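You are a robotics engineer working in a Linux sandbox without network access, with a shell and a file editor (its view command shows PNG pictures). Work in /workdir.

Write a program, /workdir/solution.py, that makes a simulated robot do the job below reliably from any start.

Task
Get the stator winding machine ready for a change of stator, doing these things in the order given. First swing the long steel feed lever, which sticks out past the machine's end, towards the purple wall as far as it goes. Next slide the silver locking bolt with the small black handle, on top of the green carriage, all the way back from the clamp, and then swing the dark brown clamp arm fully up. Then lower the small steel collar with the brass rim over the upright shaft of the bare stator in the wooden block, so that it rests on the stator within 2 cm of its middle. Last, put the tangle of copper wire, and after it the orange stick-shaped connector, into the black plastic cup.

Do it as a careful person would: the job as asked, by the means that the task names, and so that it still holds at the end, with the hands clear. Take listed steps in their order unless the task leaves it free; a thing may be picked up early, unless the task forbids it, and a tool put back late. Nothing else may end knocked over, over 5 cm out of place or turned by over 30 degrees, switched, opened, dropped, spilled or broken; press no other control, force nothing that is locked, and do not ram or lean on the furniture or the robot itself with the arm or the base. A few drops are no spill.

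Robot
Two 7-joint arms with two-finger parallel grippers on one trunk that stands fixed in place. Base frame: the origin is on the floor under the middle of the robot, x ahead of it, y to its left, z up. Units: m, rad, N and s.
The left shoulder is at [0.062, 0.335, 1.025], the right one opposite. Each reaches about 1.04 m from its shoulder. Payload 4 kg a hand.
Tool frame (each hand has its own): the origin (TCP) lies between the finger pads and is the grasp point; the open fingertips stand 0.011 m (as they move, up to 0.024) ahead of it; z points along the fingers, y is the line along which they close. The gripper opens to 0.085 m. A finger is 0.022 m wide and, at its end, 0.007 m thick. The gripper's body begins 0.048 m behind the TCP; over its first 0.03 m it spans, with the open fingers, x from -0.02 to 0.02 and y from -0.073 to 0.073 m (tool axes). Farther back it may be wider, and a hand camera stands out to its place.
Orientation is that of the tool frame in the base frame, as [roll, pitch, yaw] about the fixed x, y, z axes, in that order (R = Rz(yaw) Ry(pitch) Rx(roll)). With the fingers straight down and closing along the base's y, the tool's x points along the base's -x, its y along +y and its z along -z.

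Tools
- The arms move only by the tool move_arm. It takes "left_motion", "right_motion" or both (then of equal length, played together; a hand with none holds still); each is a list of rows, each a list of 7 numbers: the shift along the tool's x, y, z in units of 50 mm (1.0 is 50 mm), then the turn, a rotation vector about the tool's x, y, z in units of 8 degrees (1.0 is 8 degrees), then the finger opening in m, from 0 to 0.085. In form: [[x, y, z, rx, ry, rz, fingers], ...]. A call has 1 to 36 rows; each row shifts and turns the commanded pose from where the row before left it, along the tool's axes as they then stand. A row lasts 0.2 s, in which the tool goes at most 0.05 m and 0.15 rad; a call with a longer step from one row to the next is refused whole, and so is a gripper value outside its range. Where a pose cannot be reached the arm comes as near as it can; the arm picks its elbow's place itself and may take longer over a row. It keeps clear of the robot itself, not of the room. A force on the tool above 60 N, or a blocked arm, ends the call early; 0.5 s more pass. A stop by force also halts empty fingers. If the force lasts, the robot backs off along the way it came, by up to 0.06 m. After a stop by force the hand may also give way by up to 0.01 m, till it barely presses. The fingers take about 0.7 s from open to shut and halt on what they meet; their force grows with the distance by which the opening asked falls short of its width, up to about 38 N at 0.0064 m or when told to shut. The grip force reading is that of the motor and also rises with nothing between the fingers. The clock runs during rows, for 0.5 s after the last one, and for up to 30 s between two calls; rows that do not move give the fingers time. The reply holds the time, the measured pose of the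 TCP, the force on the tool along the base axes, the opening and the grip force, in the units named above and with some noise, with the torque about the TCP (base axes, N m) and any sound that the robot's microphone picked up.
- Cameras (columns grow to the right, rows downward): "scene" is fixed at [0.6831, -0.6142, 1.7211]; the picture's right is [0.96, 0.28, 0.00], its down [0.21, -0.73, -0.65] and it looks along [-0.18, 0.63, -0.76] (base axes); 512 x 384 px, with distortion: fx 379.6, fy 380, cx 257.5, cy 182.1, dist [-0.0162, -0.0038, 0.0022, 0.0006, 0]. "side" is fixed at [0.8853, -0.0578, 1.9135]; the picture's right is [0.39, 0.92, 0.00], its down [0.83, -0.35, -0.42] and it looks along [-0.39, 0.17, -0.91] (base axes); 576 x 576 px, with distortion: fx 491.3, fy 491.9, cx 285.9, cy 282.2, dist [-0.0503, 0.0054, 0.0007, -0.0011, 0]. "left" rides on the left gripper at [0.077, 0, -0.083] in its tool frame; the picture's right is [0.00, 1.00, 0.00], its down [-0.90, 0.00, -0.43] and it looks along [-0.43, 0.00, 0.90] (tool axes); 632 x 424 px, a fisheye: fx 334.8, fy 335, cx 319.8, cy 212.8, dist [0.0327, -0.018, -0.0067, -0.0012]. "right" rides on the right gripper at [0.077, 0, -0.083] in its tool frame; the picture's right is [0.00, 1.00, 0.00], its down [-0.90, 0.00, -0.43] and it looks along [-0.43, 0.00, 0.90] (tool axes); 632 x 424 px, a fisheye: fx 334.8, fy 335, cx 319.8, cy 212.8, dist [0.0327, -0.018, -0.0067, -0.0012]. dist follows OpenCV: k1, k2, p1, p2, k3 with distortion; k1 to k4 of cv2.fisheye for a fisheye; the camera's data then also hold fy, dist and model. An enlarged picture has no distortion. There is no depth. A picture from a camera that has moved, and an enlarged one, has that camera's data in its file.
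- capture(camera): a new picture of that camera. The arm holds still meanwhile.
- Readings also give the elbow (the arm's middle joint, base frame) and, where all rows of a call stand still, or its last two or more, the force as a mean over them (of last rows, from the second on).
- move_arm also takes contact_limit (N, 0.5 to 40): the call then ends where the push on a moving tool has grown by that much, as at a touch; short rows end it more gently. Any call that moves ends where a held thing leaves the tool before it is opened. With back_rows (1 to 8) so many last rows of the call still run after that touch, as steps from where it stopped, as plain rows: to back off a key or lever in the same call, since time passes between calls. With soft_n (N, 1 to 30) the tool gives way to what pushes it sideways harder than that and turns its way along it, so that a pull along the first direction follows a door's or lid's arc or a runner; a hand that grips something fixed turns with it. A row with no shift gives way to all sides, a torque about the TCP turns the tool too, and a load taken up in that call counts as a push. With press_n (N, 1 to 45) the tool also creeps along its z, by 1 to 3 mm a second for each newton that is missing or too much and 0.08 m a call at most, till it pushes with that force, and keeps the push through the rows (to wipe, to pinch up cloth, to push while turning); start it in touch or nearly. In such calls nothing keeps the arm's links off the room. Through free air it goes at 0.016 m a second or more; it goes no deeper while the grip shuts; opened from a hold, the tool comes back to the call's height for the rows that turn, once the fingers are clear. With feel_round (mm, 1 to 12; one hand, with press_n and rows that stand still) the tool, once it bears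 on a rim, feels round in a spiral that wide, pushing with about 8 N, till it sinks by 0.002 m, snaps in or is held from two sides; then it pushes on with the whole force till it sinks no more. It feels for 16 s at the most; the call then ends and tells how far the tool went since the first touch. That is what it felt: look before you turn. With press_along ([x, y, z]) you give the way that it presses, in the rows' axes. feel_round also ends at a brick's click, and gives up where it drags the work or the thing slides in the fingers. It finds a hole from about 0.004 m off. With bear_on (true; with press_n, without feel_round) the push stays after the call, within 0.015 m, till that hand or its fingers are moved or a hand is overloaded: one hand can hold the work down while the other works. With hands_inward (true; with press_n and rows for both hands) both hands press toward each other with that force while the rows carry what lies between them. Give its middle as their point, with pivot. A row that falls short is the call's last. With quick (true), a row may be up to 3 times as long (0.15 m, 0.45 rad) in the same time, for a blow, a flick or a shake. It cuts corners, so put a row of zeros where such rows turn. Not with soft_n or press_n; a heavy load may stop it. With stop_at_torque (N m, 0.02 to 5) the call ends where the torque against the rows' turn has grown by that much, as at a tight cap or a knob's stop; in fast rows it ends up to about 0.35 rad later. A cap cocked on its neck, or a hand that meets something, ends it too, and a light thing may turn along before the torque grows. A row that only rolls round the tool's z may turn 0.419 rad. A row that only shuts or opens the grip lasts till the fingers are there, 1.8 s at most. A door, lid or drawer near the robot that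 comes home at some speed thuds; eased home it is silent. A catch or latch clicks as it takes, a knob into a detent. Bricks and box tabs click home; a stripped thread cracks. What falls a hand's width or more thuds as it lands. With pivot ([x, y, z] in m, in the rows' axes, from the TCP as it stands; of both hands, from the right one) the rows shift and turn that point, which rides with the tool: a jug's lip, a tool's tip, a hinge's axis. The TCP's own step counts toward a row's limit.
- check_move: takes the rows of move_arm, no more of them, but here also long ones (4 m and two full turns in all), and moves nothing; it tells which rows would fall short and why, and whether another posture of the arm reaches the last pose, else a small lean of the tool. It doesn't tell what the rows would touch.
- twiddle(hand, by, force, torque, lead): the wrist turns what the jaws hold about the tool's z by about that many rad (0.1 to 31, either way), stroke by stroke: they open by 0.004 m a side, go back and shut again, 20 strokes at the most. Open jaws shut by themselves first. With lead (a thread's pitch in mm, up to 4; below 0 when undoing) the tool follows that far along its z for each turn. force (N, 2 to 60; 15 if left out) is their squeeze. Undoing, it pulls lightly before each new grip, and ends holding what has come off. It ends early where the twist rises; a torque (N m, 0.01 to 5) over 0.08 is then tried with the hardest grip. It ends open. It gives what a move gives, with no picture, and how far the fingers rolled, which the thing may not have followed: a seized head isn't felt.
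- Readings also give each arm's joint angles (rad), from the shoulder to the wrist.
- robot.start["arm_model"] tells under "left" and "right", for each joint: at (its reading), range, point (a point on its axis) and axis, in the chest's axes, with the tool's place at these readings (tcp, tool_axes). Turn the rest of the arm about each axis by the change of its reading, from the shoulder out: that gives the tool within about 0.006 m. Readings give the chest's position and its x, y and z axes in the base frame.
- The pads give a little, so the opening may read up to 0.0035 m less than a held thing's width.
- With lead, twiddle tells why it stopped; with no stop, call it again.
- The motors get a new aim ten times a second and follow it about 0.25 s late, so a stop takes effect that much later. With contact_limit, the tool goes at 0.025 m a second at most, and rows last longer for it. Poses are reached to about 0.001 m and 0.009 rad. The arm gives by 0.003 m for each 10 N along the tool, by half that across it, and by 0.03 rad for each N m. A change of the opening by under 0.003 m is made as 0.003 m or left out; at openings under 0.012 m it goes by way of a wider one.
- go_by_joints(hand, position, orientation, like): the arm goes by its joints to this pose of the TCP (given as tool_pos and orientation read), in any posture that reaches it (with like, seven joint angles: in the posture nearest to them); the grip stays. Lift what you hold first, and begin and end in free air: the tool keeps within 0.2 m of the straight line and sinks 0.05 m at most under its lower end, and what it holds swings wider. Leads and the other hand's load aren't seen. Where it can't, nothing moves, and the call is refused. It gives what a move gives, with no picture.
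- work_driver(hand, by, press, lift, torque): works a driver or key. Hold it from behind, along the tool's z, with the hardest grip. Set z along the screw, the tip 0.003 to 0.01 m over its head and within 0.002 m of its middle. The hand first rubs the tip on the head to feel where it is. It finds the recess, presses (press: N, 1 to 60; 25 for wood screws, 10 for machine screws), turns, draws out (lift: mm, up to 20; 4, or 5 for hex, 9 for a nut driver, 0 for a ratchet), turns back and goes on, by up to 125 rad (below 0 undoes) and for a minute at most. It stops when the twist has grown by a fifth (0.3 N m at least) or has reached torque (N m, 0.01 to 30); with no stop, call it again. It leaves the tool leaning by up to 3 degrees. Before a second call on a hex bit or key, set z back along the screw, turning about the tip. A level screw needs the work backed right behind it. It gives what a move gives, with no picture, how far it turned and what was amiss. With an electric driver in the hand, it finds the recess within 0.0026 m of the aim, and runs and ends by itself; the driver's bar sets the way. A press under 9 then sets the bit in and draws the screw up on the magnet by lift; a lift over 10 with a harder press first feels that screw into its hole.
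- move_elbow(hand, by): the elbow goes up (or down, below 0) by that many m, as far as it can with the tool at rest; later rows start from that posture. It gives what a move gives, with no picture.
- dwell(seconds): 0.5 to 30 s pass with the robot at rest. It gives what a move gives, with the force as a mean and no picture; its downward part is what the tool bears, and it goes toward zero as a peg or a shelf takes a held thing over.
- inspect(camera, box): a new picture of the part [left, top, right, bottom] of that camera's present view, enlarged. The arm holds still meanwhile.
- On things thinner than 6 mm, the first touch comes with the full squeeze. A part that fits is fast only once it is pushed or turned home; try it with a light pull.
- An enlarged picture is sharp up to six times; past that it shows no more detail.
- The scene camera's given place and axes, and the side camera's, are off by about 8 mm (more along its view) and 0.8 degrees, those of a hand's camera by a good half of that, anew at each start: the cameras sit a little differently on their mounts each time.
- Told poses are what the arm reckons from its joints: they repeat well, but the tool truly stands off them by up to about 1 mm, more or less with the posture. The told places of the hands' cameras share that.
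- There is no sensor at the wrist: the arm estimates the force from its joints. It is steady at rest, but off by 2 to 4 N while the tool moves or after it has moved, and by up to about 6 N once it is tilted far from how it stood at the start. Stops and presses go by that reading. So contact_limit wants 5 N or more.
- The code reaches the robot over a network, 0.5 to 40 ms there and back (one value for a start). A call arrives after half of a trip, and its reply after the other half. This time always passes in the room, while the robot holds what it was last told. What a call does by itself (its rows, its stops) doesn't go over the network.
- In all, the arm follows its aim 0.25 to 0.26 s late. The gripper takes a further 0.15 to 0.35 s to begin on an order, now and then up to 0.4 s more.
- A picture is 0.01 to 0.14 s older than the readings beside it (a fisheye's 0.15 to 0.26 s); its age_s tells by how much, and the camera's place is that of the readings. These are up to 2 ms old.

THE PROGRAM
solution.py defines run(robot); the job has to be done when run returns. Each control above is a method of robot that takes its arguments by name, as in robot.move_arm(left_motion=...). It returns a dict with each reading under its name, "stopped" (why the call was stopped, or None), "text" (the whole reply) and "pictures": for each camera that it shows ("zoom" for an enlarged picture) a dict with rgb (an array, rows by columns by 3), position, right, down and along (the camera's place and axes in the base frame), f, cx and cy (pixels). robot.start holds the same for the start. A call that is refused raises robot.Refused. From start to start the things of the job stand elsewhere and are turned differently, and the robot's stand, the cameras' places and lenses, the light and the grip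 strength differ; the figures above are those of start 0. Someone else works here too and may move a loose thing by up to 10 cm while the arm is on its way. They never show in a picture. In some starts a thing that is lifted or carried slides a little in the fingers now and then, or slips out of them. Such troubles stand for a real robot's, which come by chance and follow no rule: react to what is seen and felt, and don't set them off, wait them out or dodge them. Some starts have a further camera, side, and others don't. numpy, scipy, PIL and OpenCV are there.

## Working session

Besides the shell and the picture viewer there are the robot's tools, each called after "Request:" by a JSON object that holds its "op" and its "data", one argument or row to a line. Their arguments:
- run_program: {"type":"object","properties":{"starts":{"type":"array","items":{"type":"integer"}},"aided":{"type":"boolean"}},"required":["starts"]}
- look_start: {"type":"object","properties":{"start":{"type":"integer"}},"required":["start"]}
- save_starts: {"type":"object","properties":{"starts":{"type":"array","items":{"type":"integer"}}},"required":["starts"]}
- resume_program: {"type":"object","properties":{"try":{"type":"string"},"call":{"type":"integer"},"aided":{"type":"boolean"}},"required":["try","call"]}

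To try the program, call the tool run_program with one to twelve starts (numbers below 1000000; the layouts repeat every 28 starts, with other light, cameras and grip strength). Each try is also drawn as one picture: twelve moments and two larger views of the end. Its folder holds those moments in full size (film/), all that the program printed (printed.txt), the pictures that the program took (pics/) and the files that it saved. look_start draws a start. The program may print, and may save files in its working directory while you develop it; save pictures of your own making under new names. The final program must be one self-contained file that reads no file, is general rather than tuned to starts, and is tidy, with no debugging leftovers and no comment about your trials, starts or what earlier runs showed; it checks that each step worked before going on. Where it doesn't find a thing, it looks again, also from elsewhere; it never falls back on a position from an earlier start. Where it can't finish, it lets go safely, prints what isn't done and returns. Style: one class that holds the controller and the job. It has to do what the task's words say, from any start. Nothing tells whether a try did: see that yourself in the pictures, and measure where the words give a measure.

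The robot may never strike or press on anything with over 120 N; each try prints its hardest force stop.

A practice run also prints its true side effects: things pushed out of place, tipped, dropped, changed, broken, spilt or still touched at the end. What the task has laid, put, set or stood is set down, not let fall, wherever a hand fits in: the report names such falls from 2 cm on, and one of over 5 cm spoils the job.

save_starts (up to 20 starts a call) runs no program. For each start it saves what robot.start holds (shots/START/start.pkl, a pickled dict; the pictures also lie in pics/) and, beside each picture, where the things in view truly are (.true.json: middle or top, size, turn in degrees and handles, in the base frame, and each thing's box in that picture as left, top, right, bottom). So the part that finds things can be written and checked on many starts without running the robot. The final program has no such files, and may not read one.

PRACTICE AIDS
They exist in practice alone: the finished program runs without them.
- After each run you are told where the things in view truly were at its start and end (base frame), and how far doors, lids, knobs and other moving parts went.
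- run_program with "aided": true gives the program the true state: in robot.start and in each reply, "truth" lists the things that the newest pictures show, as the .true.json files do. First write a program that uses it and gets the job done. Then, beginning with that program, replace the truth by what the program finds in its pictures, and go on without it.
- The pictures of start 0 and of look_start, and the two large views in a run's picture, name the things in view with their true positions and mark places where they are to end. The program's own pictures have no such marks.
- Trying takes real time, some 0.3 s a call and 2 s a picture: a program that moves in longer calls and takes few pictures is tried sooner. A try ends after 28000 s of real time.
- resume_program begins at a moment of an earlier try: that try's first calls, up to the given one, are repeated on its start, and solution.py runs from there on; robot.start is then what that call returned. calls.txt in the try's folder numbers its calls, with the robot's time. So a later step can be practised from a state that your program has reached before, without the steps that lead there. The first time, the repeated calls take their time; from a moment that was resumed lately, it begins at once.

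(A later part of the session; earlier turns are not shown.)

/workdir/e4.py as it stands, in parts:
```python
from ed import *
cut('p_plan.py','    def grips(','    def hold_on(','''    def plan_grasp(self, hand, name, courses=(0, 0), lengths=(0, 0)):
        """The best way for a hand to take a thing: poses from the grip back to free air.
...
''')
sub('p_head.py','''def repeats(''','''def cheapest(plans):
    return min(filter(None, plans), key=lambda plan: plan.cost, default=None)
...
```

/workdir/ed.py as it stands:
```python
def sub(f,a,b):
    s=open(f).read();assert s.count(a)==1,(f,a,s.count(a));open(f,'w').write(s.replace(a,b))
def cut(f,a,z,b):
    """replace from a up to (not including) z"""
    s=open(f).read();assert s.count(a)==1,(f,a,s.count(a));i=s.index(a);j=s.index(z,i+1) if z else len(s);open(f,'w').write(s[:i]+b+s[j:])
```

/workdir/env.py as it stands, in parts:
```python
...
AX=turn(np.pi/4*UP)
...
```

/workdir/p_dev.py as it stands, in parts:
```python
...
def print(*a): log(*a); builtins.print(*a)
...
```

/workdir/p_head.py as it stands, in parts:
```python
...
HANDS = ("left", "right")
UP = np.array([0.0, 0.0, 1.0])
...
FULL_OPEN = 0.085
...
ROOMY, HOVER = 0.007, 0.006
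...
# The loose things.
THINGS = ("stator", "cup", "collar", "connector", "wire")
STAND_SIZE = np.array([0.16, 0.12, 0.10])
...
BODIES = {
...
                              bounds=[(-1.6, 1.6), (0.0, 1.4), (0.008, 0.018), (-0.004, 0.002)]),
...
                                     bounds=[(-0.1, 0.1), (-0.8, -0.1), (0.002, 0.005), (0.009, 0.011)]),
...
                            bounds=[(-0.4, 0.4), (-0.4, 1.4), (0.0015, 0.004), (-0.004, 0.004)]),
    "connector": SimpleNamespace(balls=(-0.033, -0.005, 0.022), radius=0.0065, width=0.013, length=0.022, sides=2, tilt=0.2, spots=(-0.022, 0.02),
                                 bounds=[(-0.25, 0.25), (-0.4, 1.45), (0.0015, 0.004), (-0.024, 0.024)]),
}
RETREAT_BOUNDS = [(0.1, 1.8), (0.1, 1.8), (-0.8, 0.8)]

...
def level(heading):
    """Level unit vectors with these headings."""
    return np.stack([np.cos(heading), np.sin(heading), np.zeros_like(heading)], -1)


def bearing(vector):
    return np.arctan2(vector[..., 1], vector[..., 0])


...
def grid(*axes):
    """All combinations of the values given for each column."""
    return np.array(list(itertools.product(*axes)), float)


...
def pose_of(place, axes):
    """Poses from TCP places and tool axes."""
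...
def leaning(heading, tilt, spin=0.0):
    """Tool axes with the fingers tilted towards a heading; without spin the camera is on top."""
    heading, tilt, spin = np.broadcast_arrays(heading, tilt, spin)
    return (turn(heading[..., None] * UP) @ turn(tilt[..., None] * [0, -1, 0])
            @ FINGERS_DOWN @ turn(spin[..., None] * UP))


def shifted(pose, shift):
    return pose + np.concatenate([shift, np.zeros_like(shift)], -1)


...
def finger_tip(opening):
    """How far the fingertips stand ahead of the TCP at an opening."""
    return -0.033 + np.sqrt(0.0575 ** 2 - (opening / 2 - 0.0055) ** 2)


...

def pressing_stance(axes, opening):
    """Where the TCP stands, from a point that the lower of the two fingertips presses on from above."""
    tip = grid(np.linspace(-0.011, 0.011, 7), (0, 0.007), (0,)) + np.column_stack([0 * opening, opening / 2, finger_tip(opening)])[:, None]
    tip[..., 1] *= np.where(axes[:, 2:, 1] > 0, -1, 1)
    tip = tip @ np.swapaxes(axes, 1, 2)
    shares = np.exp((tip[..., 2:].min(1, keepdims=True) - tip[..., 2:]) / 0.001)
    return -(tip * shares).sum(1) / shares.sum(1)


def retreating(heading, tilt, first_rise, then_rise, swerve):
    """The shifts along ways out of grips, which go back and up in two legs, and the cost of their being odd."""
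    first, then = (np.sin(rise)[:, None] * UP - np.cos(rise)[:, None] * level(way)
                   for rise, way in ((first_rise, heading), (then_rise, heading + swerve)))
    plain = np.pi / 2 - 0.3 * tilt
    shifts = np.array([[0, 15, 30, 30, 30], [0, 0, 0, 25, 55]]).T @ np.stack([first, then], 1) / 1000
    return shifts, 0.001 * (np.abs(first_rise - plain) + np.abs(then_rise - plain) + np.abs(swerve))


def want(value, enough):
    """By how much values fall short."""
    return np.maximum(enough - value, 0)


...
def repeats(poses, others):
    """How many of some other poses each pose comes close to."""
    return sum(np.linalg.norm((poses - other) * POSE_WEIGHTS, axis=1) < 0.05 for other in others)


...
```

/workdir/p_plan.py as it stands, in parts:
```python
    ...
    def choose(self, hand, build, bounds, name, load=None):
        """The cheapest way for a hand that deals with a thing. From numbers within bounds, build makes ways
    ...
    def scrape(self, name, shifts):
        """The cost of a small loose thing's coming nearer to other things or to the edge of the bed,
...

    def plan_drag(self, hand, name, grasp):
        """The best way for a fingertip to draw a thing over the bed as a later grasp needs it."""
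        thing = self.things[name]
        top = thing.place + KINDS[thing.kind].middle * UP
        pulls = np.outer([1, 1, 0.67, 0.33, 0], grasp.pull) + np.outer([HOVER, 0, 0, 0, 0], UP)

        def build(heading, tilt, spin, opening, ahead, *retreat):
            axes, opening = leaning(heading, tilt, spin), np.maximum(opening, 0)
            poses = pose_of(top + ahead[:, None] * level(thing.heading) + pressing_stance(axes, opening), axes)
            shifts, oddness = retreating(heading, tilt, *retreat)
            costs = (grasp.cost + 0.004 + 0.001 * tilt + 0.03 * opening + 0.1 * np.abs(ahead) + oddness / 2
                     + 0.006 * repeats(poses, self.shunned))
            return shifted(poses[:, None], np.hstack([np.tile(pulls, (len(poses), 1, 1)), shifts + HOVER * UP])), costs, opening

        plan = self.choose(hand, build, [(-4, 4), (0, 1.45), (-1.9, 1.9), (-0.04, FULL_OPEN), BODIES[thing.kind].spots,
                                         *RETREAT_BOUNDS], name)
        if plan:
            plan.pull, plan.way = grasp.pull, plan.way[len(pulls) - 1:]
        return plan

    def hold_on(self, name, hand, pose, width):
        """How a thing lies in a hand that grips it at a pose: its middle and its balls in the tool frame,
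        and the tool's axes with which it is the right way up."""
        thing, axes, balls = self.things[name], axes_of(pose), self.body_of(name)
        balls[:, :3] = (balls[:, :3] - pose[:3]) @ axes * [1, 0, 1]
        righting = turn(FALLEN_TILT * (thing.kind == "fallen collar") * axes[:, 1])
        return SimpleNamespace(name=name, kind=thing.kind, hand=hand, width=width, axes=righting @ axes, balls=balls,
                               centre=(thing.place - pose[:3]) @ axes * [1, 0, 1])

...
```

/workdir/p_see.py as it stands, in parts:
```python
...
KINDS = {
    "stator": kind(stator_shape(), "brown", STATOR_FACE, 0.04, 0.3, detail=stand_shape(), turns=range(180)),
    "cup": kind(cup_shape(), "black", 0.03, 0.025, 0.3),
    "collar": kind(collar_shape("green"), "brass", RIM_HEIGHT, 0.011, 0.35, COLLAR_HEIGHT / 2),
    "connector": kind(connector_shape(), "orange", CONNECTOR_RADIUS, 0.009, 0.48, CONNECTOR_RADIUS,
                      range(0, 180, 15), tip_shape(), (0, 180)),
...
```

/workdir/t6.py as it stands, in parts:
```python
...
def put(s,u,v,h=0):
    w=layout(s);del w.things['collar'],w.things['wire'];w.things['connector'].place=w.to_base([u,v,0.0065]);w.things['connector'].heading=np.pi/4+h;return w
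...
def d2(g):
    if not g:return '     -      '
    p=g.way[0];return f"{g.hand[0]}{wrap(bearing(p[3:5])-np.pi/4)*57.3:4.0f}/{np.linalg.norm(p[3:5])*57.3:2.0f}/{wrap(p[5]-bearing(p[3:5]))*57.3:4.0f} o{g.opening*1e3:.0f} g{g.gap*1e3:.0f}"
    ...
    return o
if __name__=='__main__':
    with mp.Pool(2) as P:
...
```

```bash
cd /workdir && cat > e5.py <<'EOF'
from ed import *
cut('p_head.py','def pressing_stance(','def want(','''def pressing_stance(axes, opening):
    """Where the TCP stands, from a point that one fingertip presses on from above; the opening's sign tells which."""
    tip = (grid(np.linspace(-0.011, 0.011, 7), (-0.0035, 0.0035), (0,))
           + np.column_stack([0 * opening, opening / 2 + 0.0035 * np.sign(opening), finger_tip(np.abs(opening))])[:, None])
    tip = tip @ np.swapaxes(axes, 1, 2)
    shares = np.exp((tip[..., 2:].min(1, keepdims=True) - tip[..., 2:]) / 0.001)
    return -(tip * shares).sum(1) / shares.sum(1)


def retreating(heading, tilt, *bends):
    """The shifts along ways out of grips, and the cost of their being odd. They go back along the fingers
    in two legs, but for three bends from -1 to 1: up in the first leg, and up and aside in the second."""
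    bends = np.array(bends) * np.abs(bends)
    rises = np.clip(np.pi / 2 - tilt + 1.3 * bends[:2], 0.05, 1.9)
    legs = np.sin(rises)[..., None] * UP - np.cos(rises)[..., None] * level(np.array([heading, heading + bends[2]]))
    shifts = np.array([[0, 15, 30, 30, 30], [0, 0, 0, 25, 55]]).T @ np.swapaxes(legs, 0, 1) / 1000
    return shifts, 0.001 * (np.abs(rises - np.pi / 2 + 0.3 * tilt).sum(0) + np.abs(bends[2]))


''')
sub('p_head.py','RETREAT_BOUNDS = [(0.1, 1.8), (0.1, 1.8), (-0.8, 0.8)]','RETREAT_BOUNDS = [(-1, 1)] * 3')
sub('p_head.py','spots=(-0.022, 0.02)','spots=(-0.025, 0.024)')
cut('p_plan.py','    def plan_drag(','    def hold_on(','''    def plan_drag(self, hand, name, grasp):
        """The best way for a fingertip to draw a thing over the bed, all or part of the way that a later grasp needs."""
        thing = self.things[name]
        top, far = thing.place + KINDS[thing.kind].middle * UP, np.linalg.norm(grasp.pull)

        def pull_of(length, swerve):
            return length[..., None] * level(bearing(grasp.pull) + swerve * np.abs(swerve))

        def build(length, swerve, heading, tilt, spin, opening, ahead, *retreat):
            pulls, axes = pull_of(length, swerve)[:, None] * np.linspace(0, 1, 4)[:, None], leaning(heading, tilt, spin)
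            poses = pose_of(top + ahead[:, None] * level(thing.heading) + pressing_stance(axes, opening), axes)
            shifts, oddness = retreating(heading, tilt, *retreat)
            costs = (grasp.cost + 0.004 + 0.12 * np.linalg.norm(grasp.pull - pulls[:, -1], axis=1) + 2 * self.scrape(name, pulls)
                     + 0.001 * tilt + 0.03 * np.abs(opening) + 0.3 * np.maximum(opening * axes[:, 2, 1], 0)
                     + 0.1 * np.abs(ahead) + oddness / 2 + 0.006 * repeats(poses, self.shunned))
            shifts = np.hstack([pulls[:, :1], shifts + HOVER * UP, pulls[:, 1:], pulls[:, -1:] + HOVER * UP])
            return shifted(poses[:, None], shifts), costs, np.abs(opening)

        plan = self.choose(hand, build, [(min(far, 0.015), far), (-0.8, 0.8), (-4, 4), (0, 1.45), (-1.9, 1.9),
                                         (-FULL_OPEN, FULL_OPEN), BODIES[thing.kind].spots, *RETREAT_BOUNDS], name)
        if plan:
            plan.pull, plan.way = pull_of(*plan.numbers[:2]), plan.way[:-4]
        return plan

''')
EOF
python3 e5.py; cat > t8.py <<'EOF'
from t6 import *
import job,sys
def d3(g):return d2(g)+(f' c{g.cost*1e3:.0f} {(g.pull@AX*1000)[:2].round() if g.pull is not None else ""} a{g.numbers[6]*1e3:.0f}' if g else '')
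def go(a):
    w=put(*a);t=time.time();G=SimpleNamespace(cost=0,pull=AX@[-0.075-a[1],0.075-a[2],0])
    return f'{a} '+' | '.join(d3(w.plan_drag(h,'connector',G)) for h in HANDS)+' %.0fs'%(time.time()-t)
CASES=[(s,u,v) for s in(19,20,17) for u in(0.0,0.018) for v in(0.035,0.048,0.06)]
if __name__=='__main__':
    with mp.Pool(2) as P:
        for l in P.imap(go,CASES):print(l,flush=True)
EOF
time timeout 570 python3 t8.py
```

```text
(19, 0.0, 0.035) l -13/71/ -96 o79 g4 c21 [-43.  35.] a-25 |      -       8s
(19, 0.0, 0.048) l  -9/71/ -81 o76 g4 c19 [-49.  27.] a-14 | r  -3/60/ -85 o84 g2 c26 [-41.  22.] a-25 8s
(19, 0.0, 0.06) l   1/71/ -74 o82 g6 c16 [-73.  17.] a-23 | r   5/69/ -77 o85 g2 c22 [-51.  17.] a-13 8s
(19, 0.018, 0.035) l -17/73/ -91 o76 g1 c24 [-72.  33.] a-20 |      -       8s
(19, 0.018, 0.048) l -10/73/ -77 o74 g3 c21 [-64.  24.] a-17 |      -       7s
(19, 0.018, 0.06) l  -1/75/ -70 o71 g3 c20 [-64.  17.] a-14 | r  67/ 6/ -67 o35 g2 c22 [-15.   2.] a19 10s
(20, 0.0, 0.035) l -13/71/ -96 o80 g4 c18 [-60.  26.] a-25 | r  -9/73/  69 o83 g1 c23 [-72.  39.] a-25 7s
(20, 0.0, 0.048) l -12/70/ -78 o83 g6 c16 [-63.  20.] a-23 | r  -9/69/ -85 o83 g6 c18 [-59.  19.] a-24 6s
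(20, 0.0, 0.06) l   1/71/ -73 o77 g5 c14 [-74.  14.] a-22 | r   2/71/ -74 o82 g6 c15 [-75.  14.] a-22 6s
(20, 0.018, 0.035) l -18/73/ -91 o75 g2 c24 [-46.  31.] a-21 | r -18/73/ -91 o75 g2 c27 [-46.  31.] a-21 6s
(20, 0.018, 0.048) l -11/75/ -64 o69 g3 c17 [-84.  31.] a-15 | r -11/76/ -65 o69 g3 c19 [-82.  30.] a-15 7s
(20, 0.018, 0.06) l  -1/74/ -70 o71 g3 c17 [-83.  19.] a-14 | r  -1/74/ -70 o71 g3 c19 [-83.  19.] a-14 8s
(17, 0.0, 0.035) l -24/82/ -34 o0 g-0 c26 [-73.  42.] a-25 | r  -7/68/  78 o83 g2 c23 [-66.  35.] a-25 7s
(17, 0.0, 0.048) l -18/72/ -68 o81 g6 c17 [-66.  17.] a-24 | r  -9/69/ -88 o82 g5 c22 [-36.   7.] a-25 7s
(17, 0.0, 0.06) l -16/71/ -87 o79 g4 c20 [-49.  18.] a-17 | r   1/74/ -71 o75 g3 c16 [-73.  18.] a1 8s
(17, 0.018, 0.035)      -       |      -       7s
(17, 0.018, 0.048) l -16/74/ -74 o80 g3 c21 [-66.  16.] a-23 |      -       7s
(17, 0.018, 0.06) l -16/74/ -85 o74 g1 c25 [-66.  11.] a-25 | r   3/74/ -72 o81 g3 c20 [-83.  14.] a-24 8s
real	1m11.105s
user	2m9.930s
sys	0m4.593s
```

```bash
cd /workdir && ls && wc -l p_*.py solution.py && cat p_head.py
```

```text
bench.py
build.py
cal_left.pkl
cal_right.pkl
cam.py
data.py
e1.py
e2.py
e3.py
e4.py
e5.py
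e6.py
e7.py
e8.py
ed.py
env.py
job.py
kin.py
lib.py
mont.py
old2
ortho.py
p_dev.py
p_find.py
p_head.py
p_init.py
p_job.py
p_job_old.py
p_move.py
p_move_old.py
p_plan.py
p_plan_old.py
p_see.py
p_see0.py
pics
runs
shots
solution.py
start0
summ.py
t1.py
t10.py
t11.py
t12.py
t13.py
t14.py
t15.py
t16.py
t17.py
t18.py
t19.py
t2.py
t20.py
t21.py
t22.py
t23.py
t24.py
t25.py
t26.py
t27.py
t28.py
t29.py
t3.py
t30.py
t31.py
t32.py
t33.py
t34.py
t35.py
t36.py
t37.py
t38.py
t4.py
t5.py
t6.py
t7.py
t8.py
t9.py
truth_tab.py
tune.py
v
xp.sh
    88 p_dev.py
   174 p_find.py
   304 p_head.py
    24 p_init.py
   301 p_job.py
   174 p_job_old.py
   125 p_move.py
   106 p_move_old.py
   255 p_plan.py
   180 p_plan_old.py
   307 p_see.py
    82 p_see0.py
  1554 solution.py
  3674 total
"""Make the stator winding machine ready for a change of stator.

The hand cameras calibrate themselves from a few overlapping pictures, a model of the
machine is fitted to those pictures, and every move is planned against that model.

Machine frame: the origin lies on the machine's bed under the feed lever's pivot, u runs
along the push rod towards the carriage, v away from the purple wall, and w up.
A hand's pose is six numbers: the TCP (base frame), the lean of the fingers from straight
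down (a heading times an angle), and the heading of the side that carries the camera.
"""
import itertools
from types import SimpleNamespace

import cv2
import numpy as np
from scipy import ndimage
from scipy.spatial.transform import Rotation

HANDS = ("left", "right")
UP = np.array([0.0, 0.0, 1.0])
FINGERS_DOWN = np.diag([1.0, -1.0, -1.0])
CAMERA_PLACE = np.array([0.077, 0.0, -0.083])
CLEAR_SIGHT = np.array([-0.28, 0.0, 0.96])
MOUNT_SPREAD = np.repeat([0.004, 0.008], 3)
FULL_OPEN = 0.085
ROW_SHIFT, ROW_TURN, MOST_ROWS = 0.05, np.radians(8), 36
ROOMY, HOVER = 0.007, 0.006
POSE_WEIGHTS = np.array([1, 1, 1, 0.3, 0.3, 0.3])
ELBOW_UP = [0.0, 0.25, 0.0, 1.1, 0.0, 1.6, 0.0]
ELBOW_OUT = [-1.1, 1.3, -1.55, 1.7, -0.55, 0.2, 0.5]

# The machine's dimensions, in the machine frame.
BED_HEIGHT = 0.85
BED = ((-0.11, 0.45), (-0.213, 0.281))
LEVER_HEIGHT, LEVER_GRIP, LEVER_LENGTH, LEVER_WIDTH = 0.082, 0.26, 0.30, 0.022
LEVER_IN, LEVER_OUT = np.radians([152.0, 208.0])
LEVER_PLATE = np.array([(-0.0723, 0.021), (0.0058, -0.0243), (0.0485, 0.066), (0.031, 0.079), (-0.0615, 0.047)])
BOLT_PEG, BOLT_TRAVEL, BOLT_GUIDE_TOP = np.array([0.2335, 0.1075, 0.21]), 0.055, 0.197
CLAMP_HINGE, CLAMP_RADIUS = np.array([0.291, 0.146, 0.168]), 0.0485
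CLAMP_DOWN, CLAMP_UP, CLAMP_CATCH = np.radians([8.3, 123.3, 24.0])
PEG_WIDTH = 0.012
FIXED_BLOCKS = (
    ((-0.098, 0.165), (-0.105, 0.024), (0.0, 0.068)),  # lever pedestal
    ((-0.048, -0.019), (0.053, 0.097), (0.04, 0.07)),  # yoke
    ((0.085, 0.133), (0.05, 0.10), (0.0, 0.082)),  # push rod guide
    ((0.21, 0.45), (0.005, 0.145), (0.0, 0.024)),  # rails
    ((0.225, 0.35), (0.03, 0.116), (0.0, 0.165)),  # carriage
    ((0.238, 0.262), (0.097, 0.118), (0.0, BOLT_GUIDE_TOP)),  # bolt post
    ((0.295, 0.33), (0.11, 0.162), (0.0, 0.135)),  # bracket
    ((0.207, 0.385), (0.169, 0.191), (0.0, 0.007)),  # spanner
    ((0.275, 0.38), (0.2, 0.268), (0.0, 0.007)),  # rod rest
    ((0.281, 0.36), (0.21, 0.241), (0.0, 0.04)),
    ((0.312, 0.332), (0.24, 0.263), (0.0, 0.018)),
    ((0.39, 0.5), (0.22, 0.25), (0.0, 0.06)),  # foot of the guard
    ((0.45, 1.2), (-0.12, 0.15), (0.0, 0.29)),  # wire guides and flyer
    ((0.48, 1.2), (-0.15, 0.32), (-0.3, 0.48)),  # guard and controls
    ((0.55, 1.2), (0.62, 1.2), (-0.85, 0.2)),  # cabinet
    ((0.03, 0.33), (-0.21, -0.115), (0.0, 0.28)),  # varnish bottles
    ((0.07, 0.15), (-0.1, -0.02), (0.0, 0.11)),  # bearings
    ((0.295, 0.335), (-0.08, -0.04), (0.0, 0.14)),  # oil bottle
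    ((-1.0, 1.5), (-0.5, -0.27), (-0.85, 1.5)),  # wall
)
FIXED_RODS = (
    ((-0.02, 0.075, 0.055), (0.24, 0.075, 0.055), 0.01),  # push rod
    ((0.246, 0.226, 0.033), (0.372, 0.226, 0.033), 0.005),  # rod on its rest
    ((0.41, 0.235, 0.03), (0.46, 0.14, 0.25), 0.012),  # wire guide
)

# The loose things.
THINGS = ("stator", "cup", "collar", "connector", "wire")
STAND_SIZE = np.array([0.16, 0.12, 0.10])
STATOR_RADIUS, STATOR_FACE, HUB_TOP, SHAFT_TOP, SHAFT_RADIUS = 0.076, 0.118, 0.129, 0.204, 0.0075
COLLAR_HEIGHT, COLLAR_RADIUS, RIM_RADIUS, RIM_HEIGHT = 0.030, 0.0125, 0.017, 0.006
CUP_HEIGHT, CUP_RADIUS, CUP_FOOT_RADIUS, CUP_FLOOR = 0.04, 0.046, 0.038, 0.004
WIRE_SIZE = np.array([0.032, 0.022, 0.011])
CONNECTOR_RADIUS = 0.0065
IN_CUP = (0.005, 0.011, 0.017, 0.024)
OFF_THE_BED = IN_CUP + (0.068, 0.087, STAND_SIZE[2], STATOR_FACE + 0.003)
FALLEN_TILT = np.radians(100.6)

# The small things: as three balls in a row about the middle that the cameras find, their width and length,
# the number of sides from which they are gripped, the hand's best tilt, and the bounds of a grip: its turn
# from such a side, its tilt, how high the pads end over the support, and how far ahead of the middle.
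BODIES = {
    "collar": SimpleNamespace(balls=(-0.001, 0, 0.002), radius=0.016, width=0.025, length=None, sides=2, tilt=0.62, spots=(0, 0),
                              bounds=[(-1.6, 1.6), (0.0, 1.4), (0.008, 0.018), (-0.004, 0.002)]),
    "fallen collar": SimpleNamespace(balls=(-0.01, 0, 0.006), radius=0.015, width=0.025, length=0.022, sides=1, tilt=-0.5, spots=(0, 0),
                                     bounds=[(-0.1, 0.1), (-0.8, -0.1), (0.002, 0.005), (0.009, 0.011)]),
    "wire": SimpleNamespace(balls=(-0.009, 0, 0.009), radius=0.007, width=0.022, length=0.032, sides=4, tilt=0.15, spots=(0, 0),
                            bounds=[(-0.4, 0.4), (-0.4, 1.4), (0.0015, 0.004), (-0.004, 0.004)]),
    "connector": SimpleNamespace(balls=(-0.033, -0.005, 0.022), radius=0.0065, width=0.013, length=0.022, sides=2, tilt=0.2, spots=(-0.025, 0.024),
                                 bounds=[(-0.25, 0.25), (-0.4, 1.45), (0.0015, 0.004), (-0.024, 0.024)]),
}
RETREAT_BOUNDS = [(-1, 1)] * 3

# Colours as log(red / green), log(green / blue) and log brightness: the middle and the spread.
MACHINE_GREEN = np.array([-0.28, 0.39, 4.75])
PAINTS = {
    "green": ((-0.3, 0.32, 4.8), (0.24, 0.35, 3.0)),
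    "brass": ((0.15, 0.45, 4.7), (0.13, 0.17, 1.3)),
    "orange": ((0.53, 0.46, 5.2), (0.16, 0.2, 1.2)),
    "copper": ((0.35, 0.26, 5.1), (0.18, 0.18, 0.8)),
    "brown": ((0.32, 0.19, 4.4), (0.16, 0.16, 1.1)),
    "black": ((0.02, 0.0, 3.4), (0.13, 0.14, 0.85)),
    "white": ((0.03, 0.0, 5.3), (0.13, 0.14, 0.7)),
    "steel": ((0.02, -0.01, 4.5), (0.14, 0.14, 2.2)),
}


def unit(vector):
    return vector / (np.linalg.norm(vector, axis=-1, keepdims=True) + 1e-12)


def wrap(angle):
    return (angle + np.pi) % (2 * np.pi) - np.pi


def level(heading):
    """Level unit vectors with these headings."""
    return np.stack([np.cos(heading), np.sin(heading), np.zeros_like(heading)], -1)


def bearing(vector):
    return np.arctan2(vector[..., 1], vector[..., 0])


def turn(rotvec):
    """Rotation matrices of rotation vectors, for any leading shape."""
    rotvec = np.asarray(rotvec, float)
    return Rotation.from_rotvec(rotvec.reshape(-1, 3)).as_matrix().reshape(rotvec.shape + (3,))


def grid(*axes):
    """All combinations of the values given for each column."""
    return np.array(list(itertools.product(*axes)), float)


def axes_of(pose):
    """The tool axes (as columns) of poses."""
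    swing = np.stack([pose[..., 4], -pose[..., 3], np.zeros(pose.shape[:-1])], -1)
    return turn(swing) @ turn(pose[..., 5:6] * UP) @ FINGERS_DOWN


def pose_of(place, axes):
    """Poses from TCP places and tool axes."""
    along = axes[..., 2]
    lean = unit(along[..., :2]) * np.arccos(np.clip(-along[..., 2:], -1, 1))
    pose = np.zeros(np.broadcast_shapes(np.shape(place)[:-1], along.shape[:-1]) + (6,))
    pose[..., :3], pose[..., 3:5] = place, lean
    rest = FINGERS_DOWN @ np.swapaxes(axes_of(pose), -1, -2) @ axes
    pose[..., 5] = bearing(rest[..., 0])
    return pose


def leaning(heading, tilt, spin=0.0):
    """Tool axes with the fingers tilted towards a heading; without spin the camera is on top."""
    heading, tilt, spin = np.broadcast_arrays(heading, tilt, spin)
    return (turn(heading[..., None] * UP) @ turn(tilt[..., None] * [0, -1, 0])
            @ FINGERS_DOWN @ turn(spin[..., None] * UP))


def shifted(pose, shift):
    return pose + np.concatenate([shift, np.zeros_like(shift)], -1)


def between(poses, step=0.015, angle=0.1):
    """A path through poses, filled in with short steps."""
    path = [poses[0]]
    for start, end in zip(poses, poses[1:]):
        change = end - start
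        count = max(np.linalg.norm(change[:3]) / step, np.linalg.norm(change[3:]) / angle)
        path.extend(np.linspace(start, end, int(count) + 2)[1:])


def finger_tip(opening):
    """How far the fingertips stand ahead of the TCP at an opening."""
    return -0.033 + np.sqrt(0.0575 ** 2 - (opening / 2 - 0.0055) ** 2)


def hand_balls(opening, per_link=3):
    """The hand as balls in the tool frame: x, y, z and radius."""
    half, tip = opening / 2, finger_tip(opening)
    crank = np.arccos((half - 0.0055) / 0.0575) - 0.99
    knuckle = np.array([half + 0.0257, tip - 0.051])
    links = (((half + 0.0037, tip - 0.0037), (half + 0.0037, tip - 0.02), 0.0073, 0.0042),
             ((half + 0.006, tip - 0.025), (half + 0.0077, tip - 0.0445), 0.007, 0.006),
             ((half + 0.014, tip - 0.046), knuckle, 0.007, 0.0075),
             (knuckle, (0.0306 + 0.0317 * np.cos(crank), -0.0835 + 0.0317 * np.sin(crank)), 0.007, 0.0075),
             ((half + 0.0077, tip - 0.0445), (0.0132, -0.0775), 0.013, 0.007))
    balls = [(x * across, side * y, z, radius)
             for start, end, across, radius in links for y, z in np.linspace(start, end, per_link)
             for side in (-1, 1) for x in (-1, 1)]
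    balls += [(0, y, -0.08, 0.021) for y in (-0.025, 0, 0.025)]
    balls += [(0, 0, z, 0.043) for z in (-0.11, -0.135)]
    balls += [(0, 0, z, 0.05) for z in np.arange(-0.17, -0.33, -0.035)]
    balls += [(0.083, 0, -0.096, 0.024), (0.055, 0, -0.11, 0.02)]
    balls += [(0.058, y, -0.157, 0.025) for y in (-0.028, 0, 0.028)]
    return np.array(balls)


HAND_BALLS = np.array([hand_balls(millimetres / 1000) for millimetres in range(90)])


def pad_stance(axes, width, floor, top):
    """Where the TCP stands, from a point on a support, if the pads come down to a floor over the
    support and what lies of them under a thing's top is centred on the point."""
    pad = grid(np.linspace(-0.011, 0.011, 12), (0,), finger_tip(width) - np.linspace(0, 0.037, 19)) @ np.swapaxes(axes, 1, 2)
    rise = floor - pad[..., 2].min(1)
    touching = (pad[..., 2] + rise[:, None] < top)[..., None]
    return rise[:, None] * UP - (pad * touching).sum(1) / touching.sum(1) * [1, 1, 0]


def pressing_stance(axes, opening):
    """Where the TCP stands, from a point that one fingertip presses on from above; the opening's sign tells which."""
    tip = (grid(np.linspace(-0.011, 0.011, 7), (-0.0035, 0.0035), (0,))
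           + np.column_stack([0 * opening, opening / 2 + 0.0035 * np.sign(opening), finger_tip(np.abs(opening))])[:, None])
    tip = tip @ np.swapaxes(axes, 1, 2)
    shares = np.exp((tip[..., 2:].min(1, keepdims=True) - tip[..., 2:]) / 0.001)
    return -(tip * shares).sum(1) / shares.sum(1)


def retreating(heading, tilt, *bends):
    """The shifts along ways out of grips, and the cost of their being odd. They go back along the fingers
    in two legs, but for three bends from -1 to 1: up in the first leg, and up and aside in the second."""
    bends = np.array(bends) * np.abs(bends)
    rises = np.clip(np.pi / 2 - tilt + 1.3 * bends[:2], 0.05, 1.9)
    legs = np.sin(rises)[..., None] * UP - np.cos(rises)[..., None] * level(np.array([heading, heading + bends[2]]))
    shifts = np.array([[0, 15, 30, 30, 30], [0, 0, 0, 25, 55]]).T @ np.swapaxes(legs, 0, 1) / 1000
    return shifts, 0.001 * (np.abs(rises - np.pi / 2 + 0.3 * tilt).sum(0) + np.abs(bends[2]))


def want(value, enough):
    """By how much values fall short."""
    return np.maximum(enough - value, 0)


def cramp(gap):
    """The cost of small gaps."""
    return want(gap, ROOMY) + 2 * want(gap, 0.002)


def evolve(cost, bounds):
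    """The numbers within bounds that cost least. Many climbers start, and the worse ones drop out;
    cost is told for each try what it has to beat."""
    dice, (low, high), brood = np.random.default_rng(0), np.transpose(bounds), 48 * min(len(bounds), 8)
    best = dice.uniform(low, high, (5 * brood, len(bounds)))
    costs = cost(best, 0.1)
    for count, spread in zip(np.repeat([24, 12, 6, 3, 1], 3), np.geomspace(0.15, 0.01, 15)):
        keep = np.argsort(costs)[:count]
        steps = dice.standard_normal((count, brood // count, len(bounds)))
        steps *= dice.random(steps.shape) < 0.5
        steps[:, 0] = 0
        tries = np.clip(best[keep, None] + spread * (high - low) * steps, low, high)
        costs = cost(np.vstack(tries), np.repeat(costs[keep] + 1e-9, brood // count)).reshape(count, -1)
        best, costs = tries[np.arange(count), costs.argmin(1)], costs.min(1)
    return best[0]


def cheapest(plans):
    return min(filter(None, plans), key=lambda plan: plan.cost, default=None)


def repeats(poses, others):
    """How many of some other poses each pose comes close to."""
    return sum(np.linalg.norm((poses - other) * POSE_WEIGHTS, axis=1) < 0.05 for other in others)


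def solid_distance(out, over):
    """Distance from an upright solid, of points that lie out of its outline and over its ends by so much."""
    return np.hypot(np.maximum(out, 0), np.maximum(over, 0)) + np.minimum(np.maximum(out, over), 0)


def block_distance(points, bounds):
    bounds = np.asarray(bounds)
    out = np.maximum(bounds[:, 0] - points, points - bounds[:, 1])
    return np.linalg.norm(np.maximum(out, 0), axis=-1) + np.minimum(out.max(-1), 0)


def plate_distance(points, corners, heights):
    """Distance from a level plate whose corners run anticlockwise."""
    outward = unit(np.roll(corners, -1, 0) - corners) @ [[0, -1], [1, 0]]
    out = (points[..., :2] @ outward.T - (corners * outward).sum(1)).max(-1)
    return solid_distance(out, np.maximum(heights[0] - points[..., 2], points[..., 2] - heights[1]))


def rod_distance(points, start, end, radius):
    start, span = np.asarray(start), np.subtract(end, start)
    share = np.clip((points - start) @ span / (span @ span), 0, 1)
    return np.linalg.norm(points - start - share[..., None] * span, axis=-1) - radius


def drum_distance(points, foot, height, radius, wall=None):
    """Distance from an upright drum, or from its wall; radius is a pair: at the foot and the top."""
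    rise = points[..., 2] - foot[2]
    out = np.linalg.norm(points[..., :2] - foot[:2], axis=-1) - np.interp(rise, (0, height), radius)
    if wall:
        out = np.abs(out) - wall / 2
    return solid_distance(out, np.maximum(rise - height, -rise))


def clamp_peg(angle):
    """The grip on the clamp's peg (machine frame) at angles of the clamp."""
    return CLAMP_HINGE + CLAMP_RADIUS * np.stack([np.cos(angle), np.zeros_like(angle), np.sin(angle)], -1)
```

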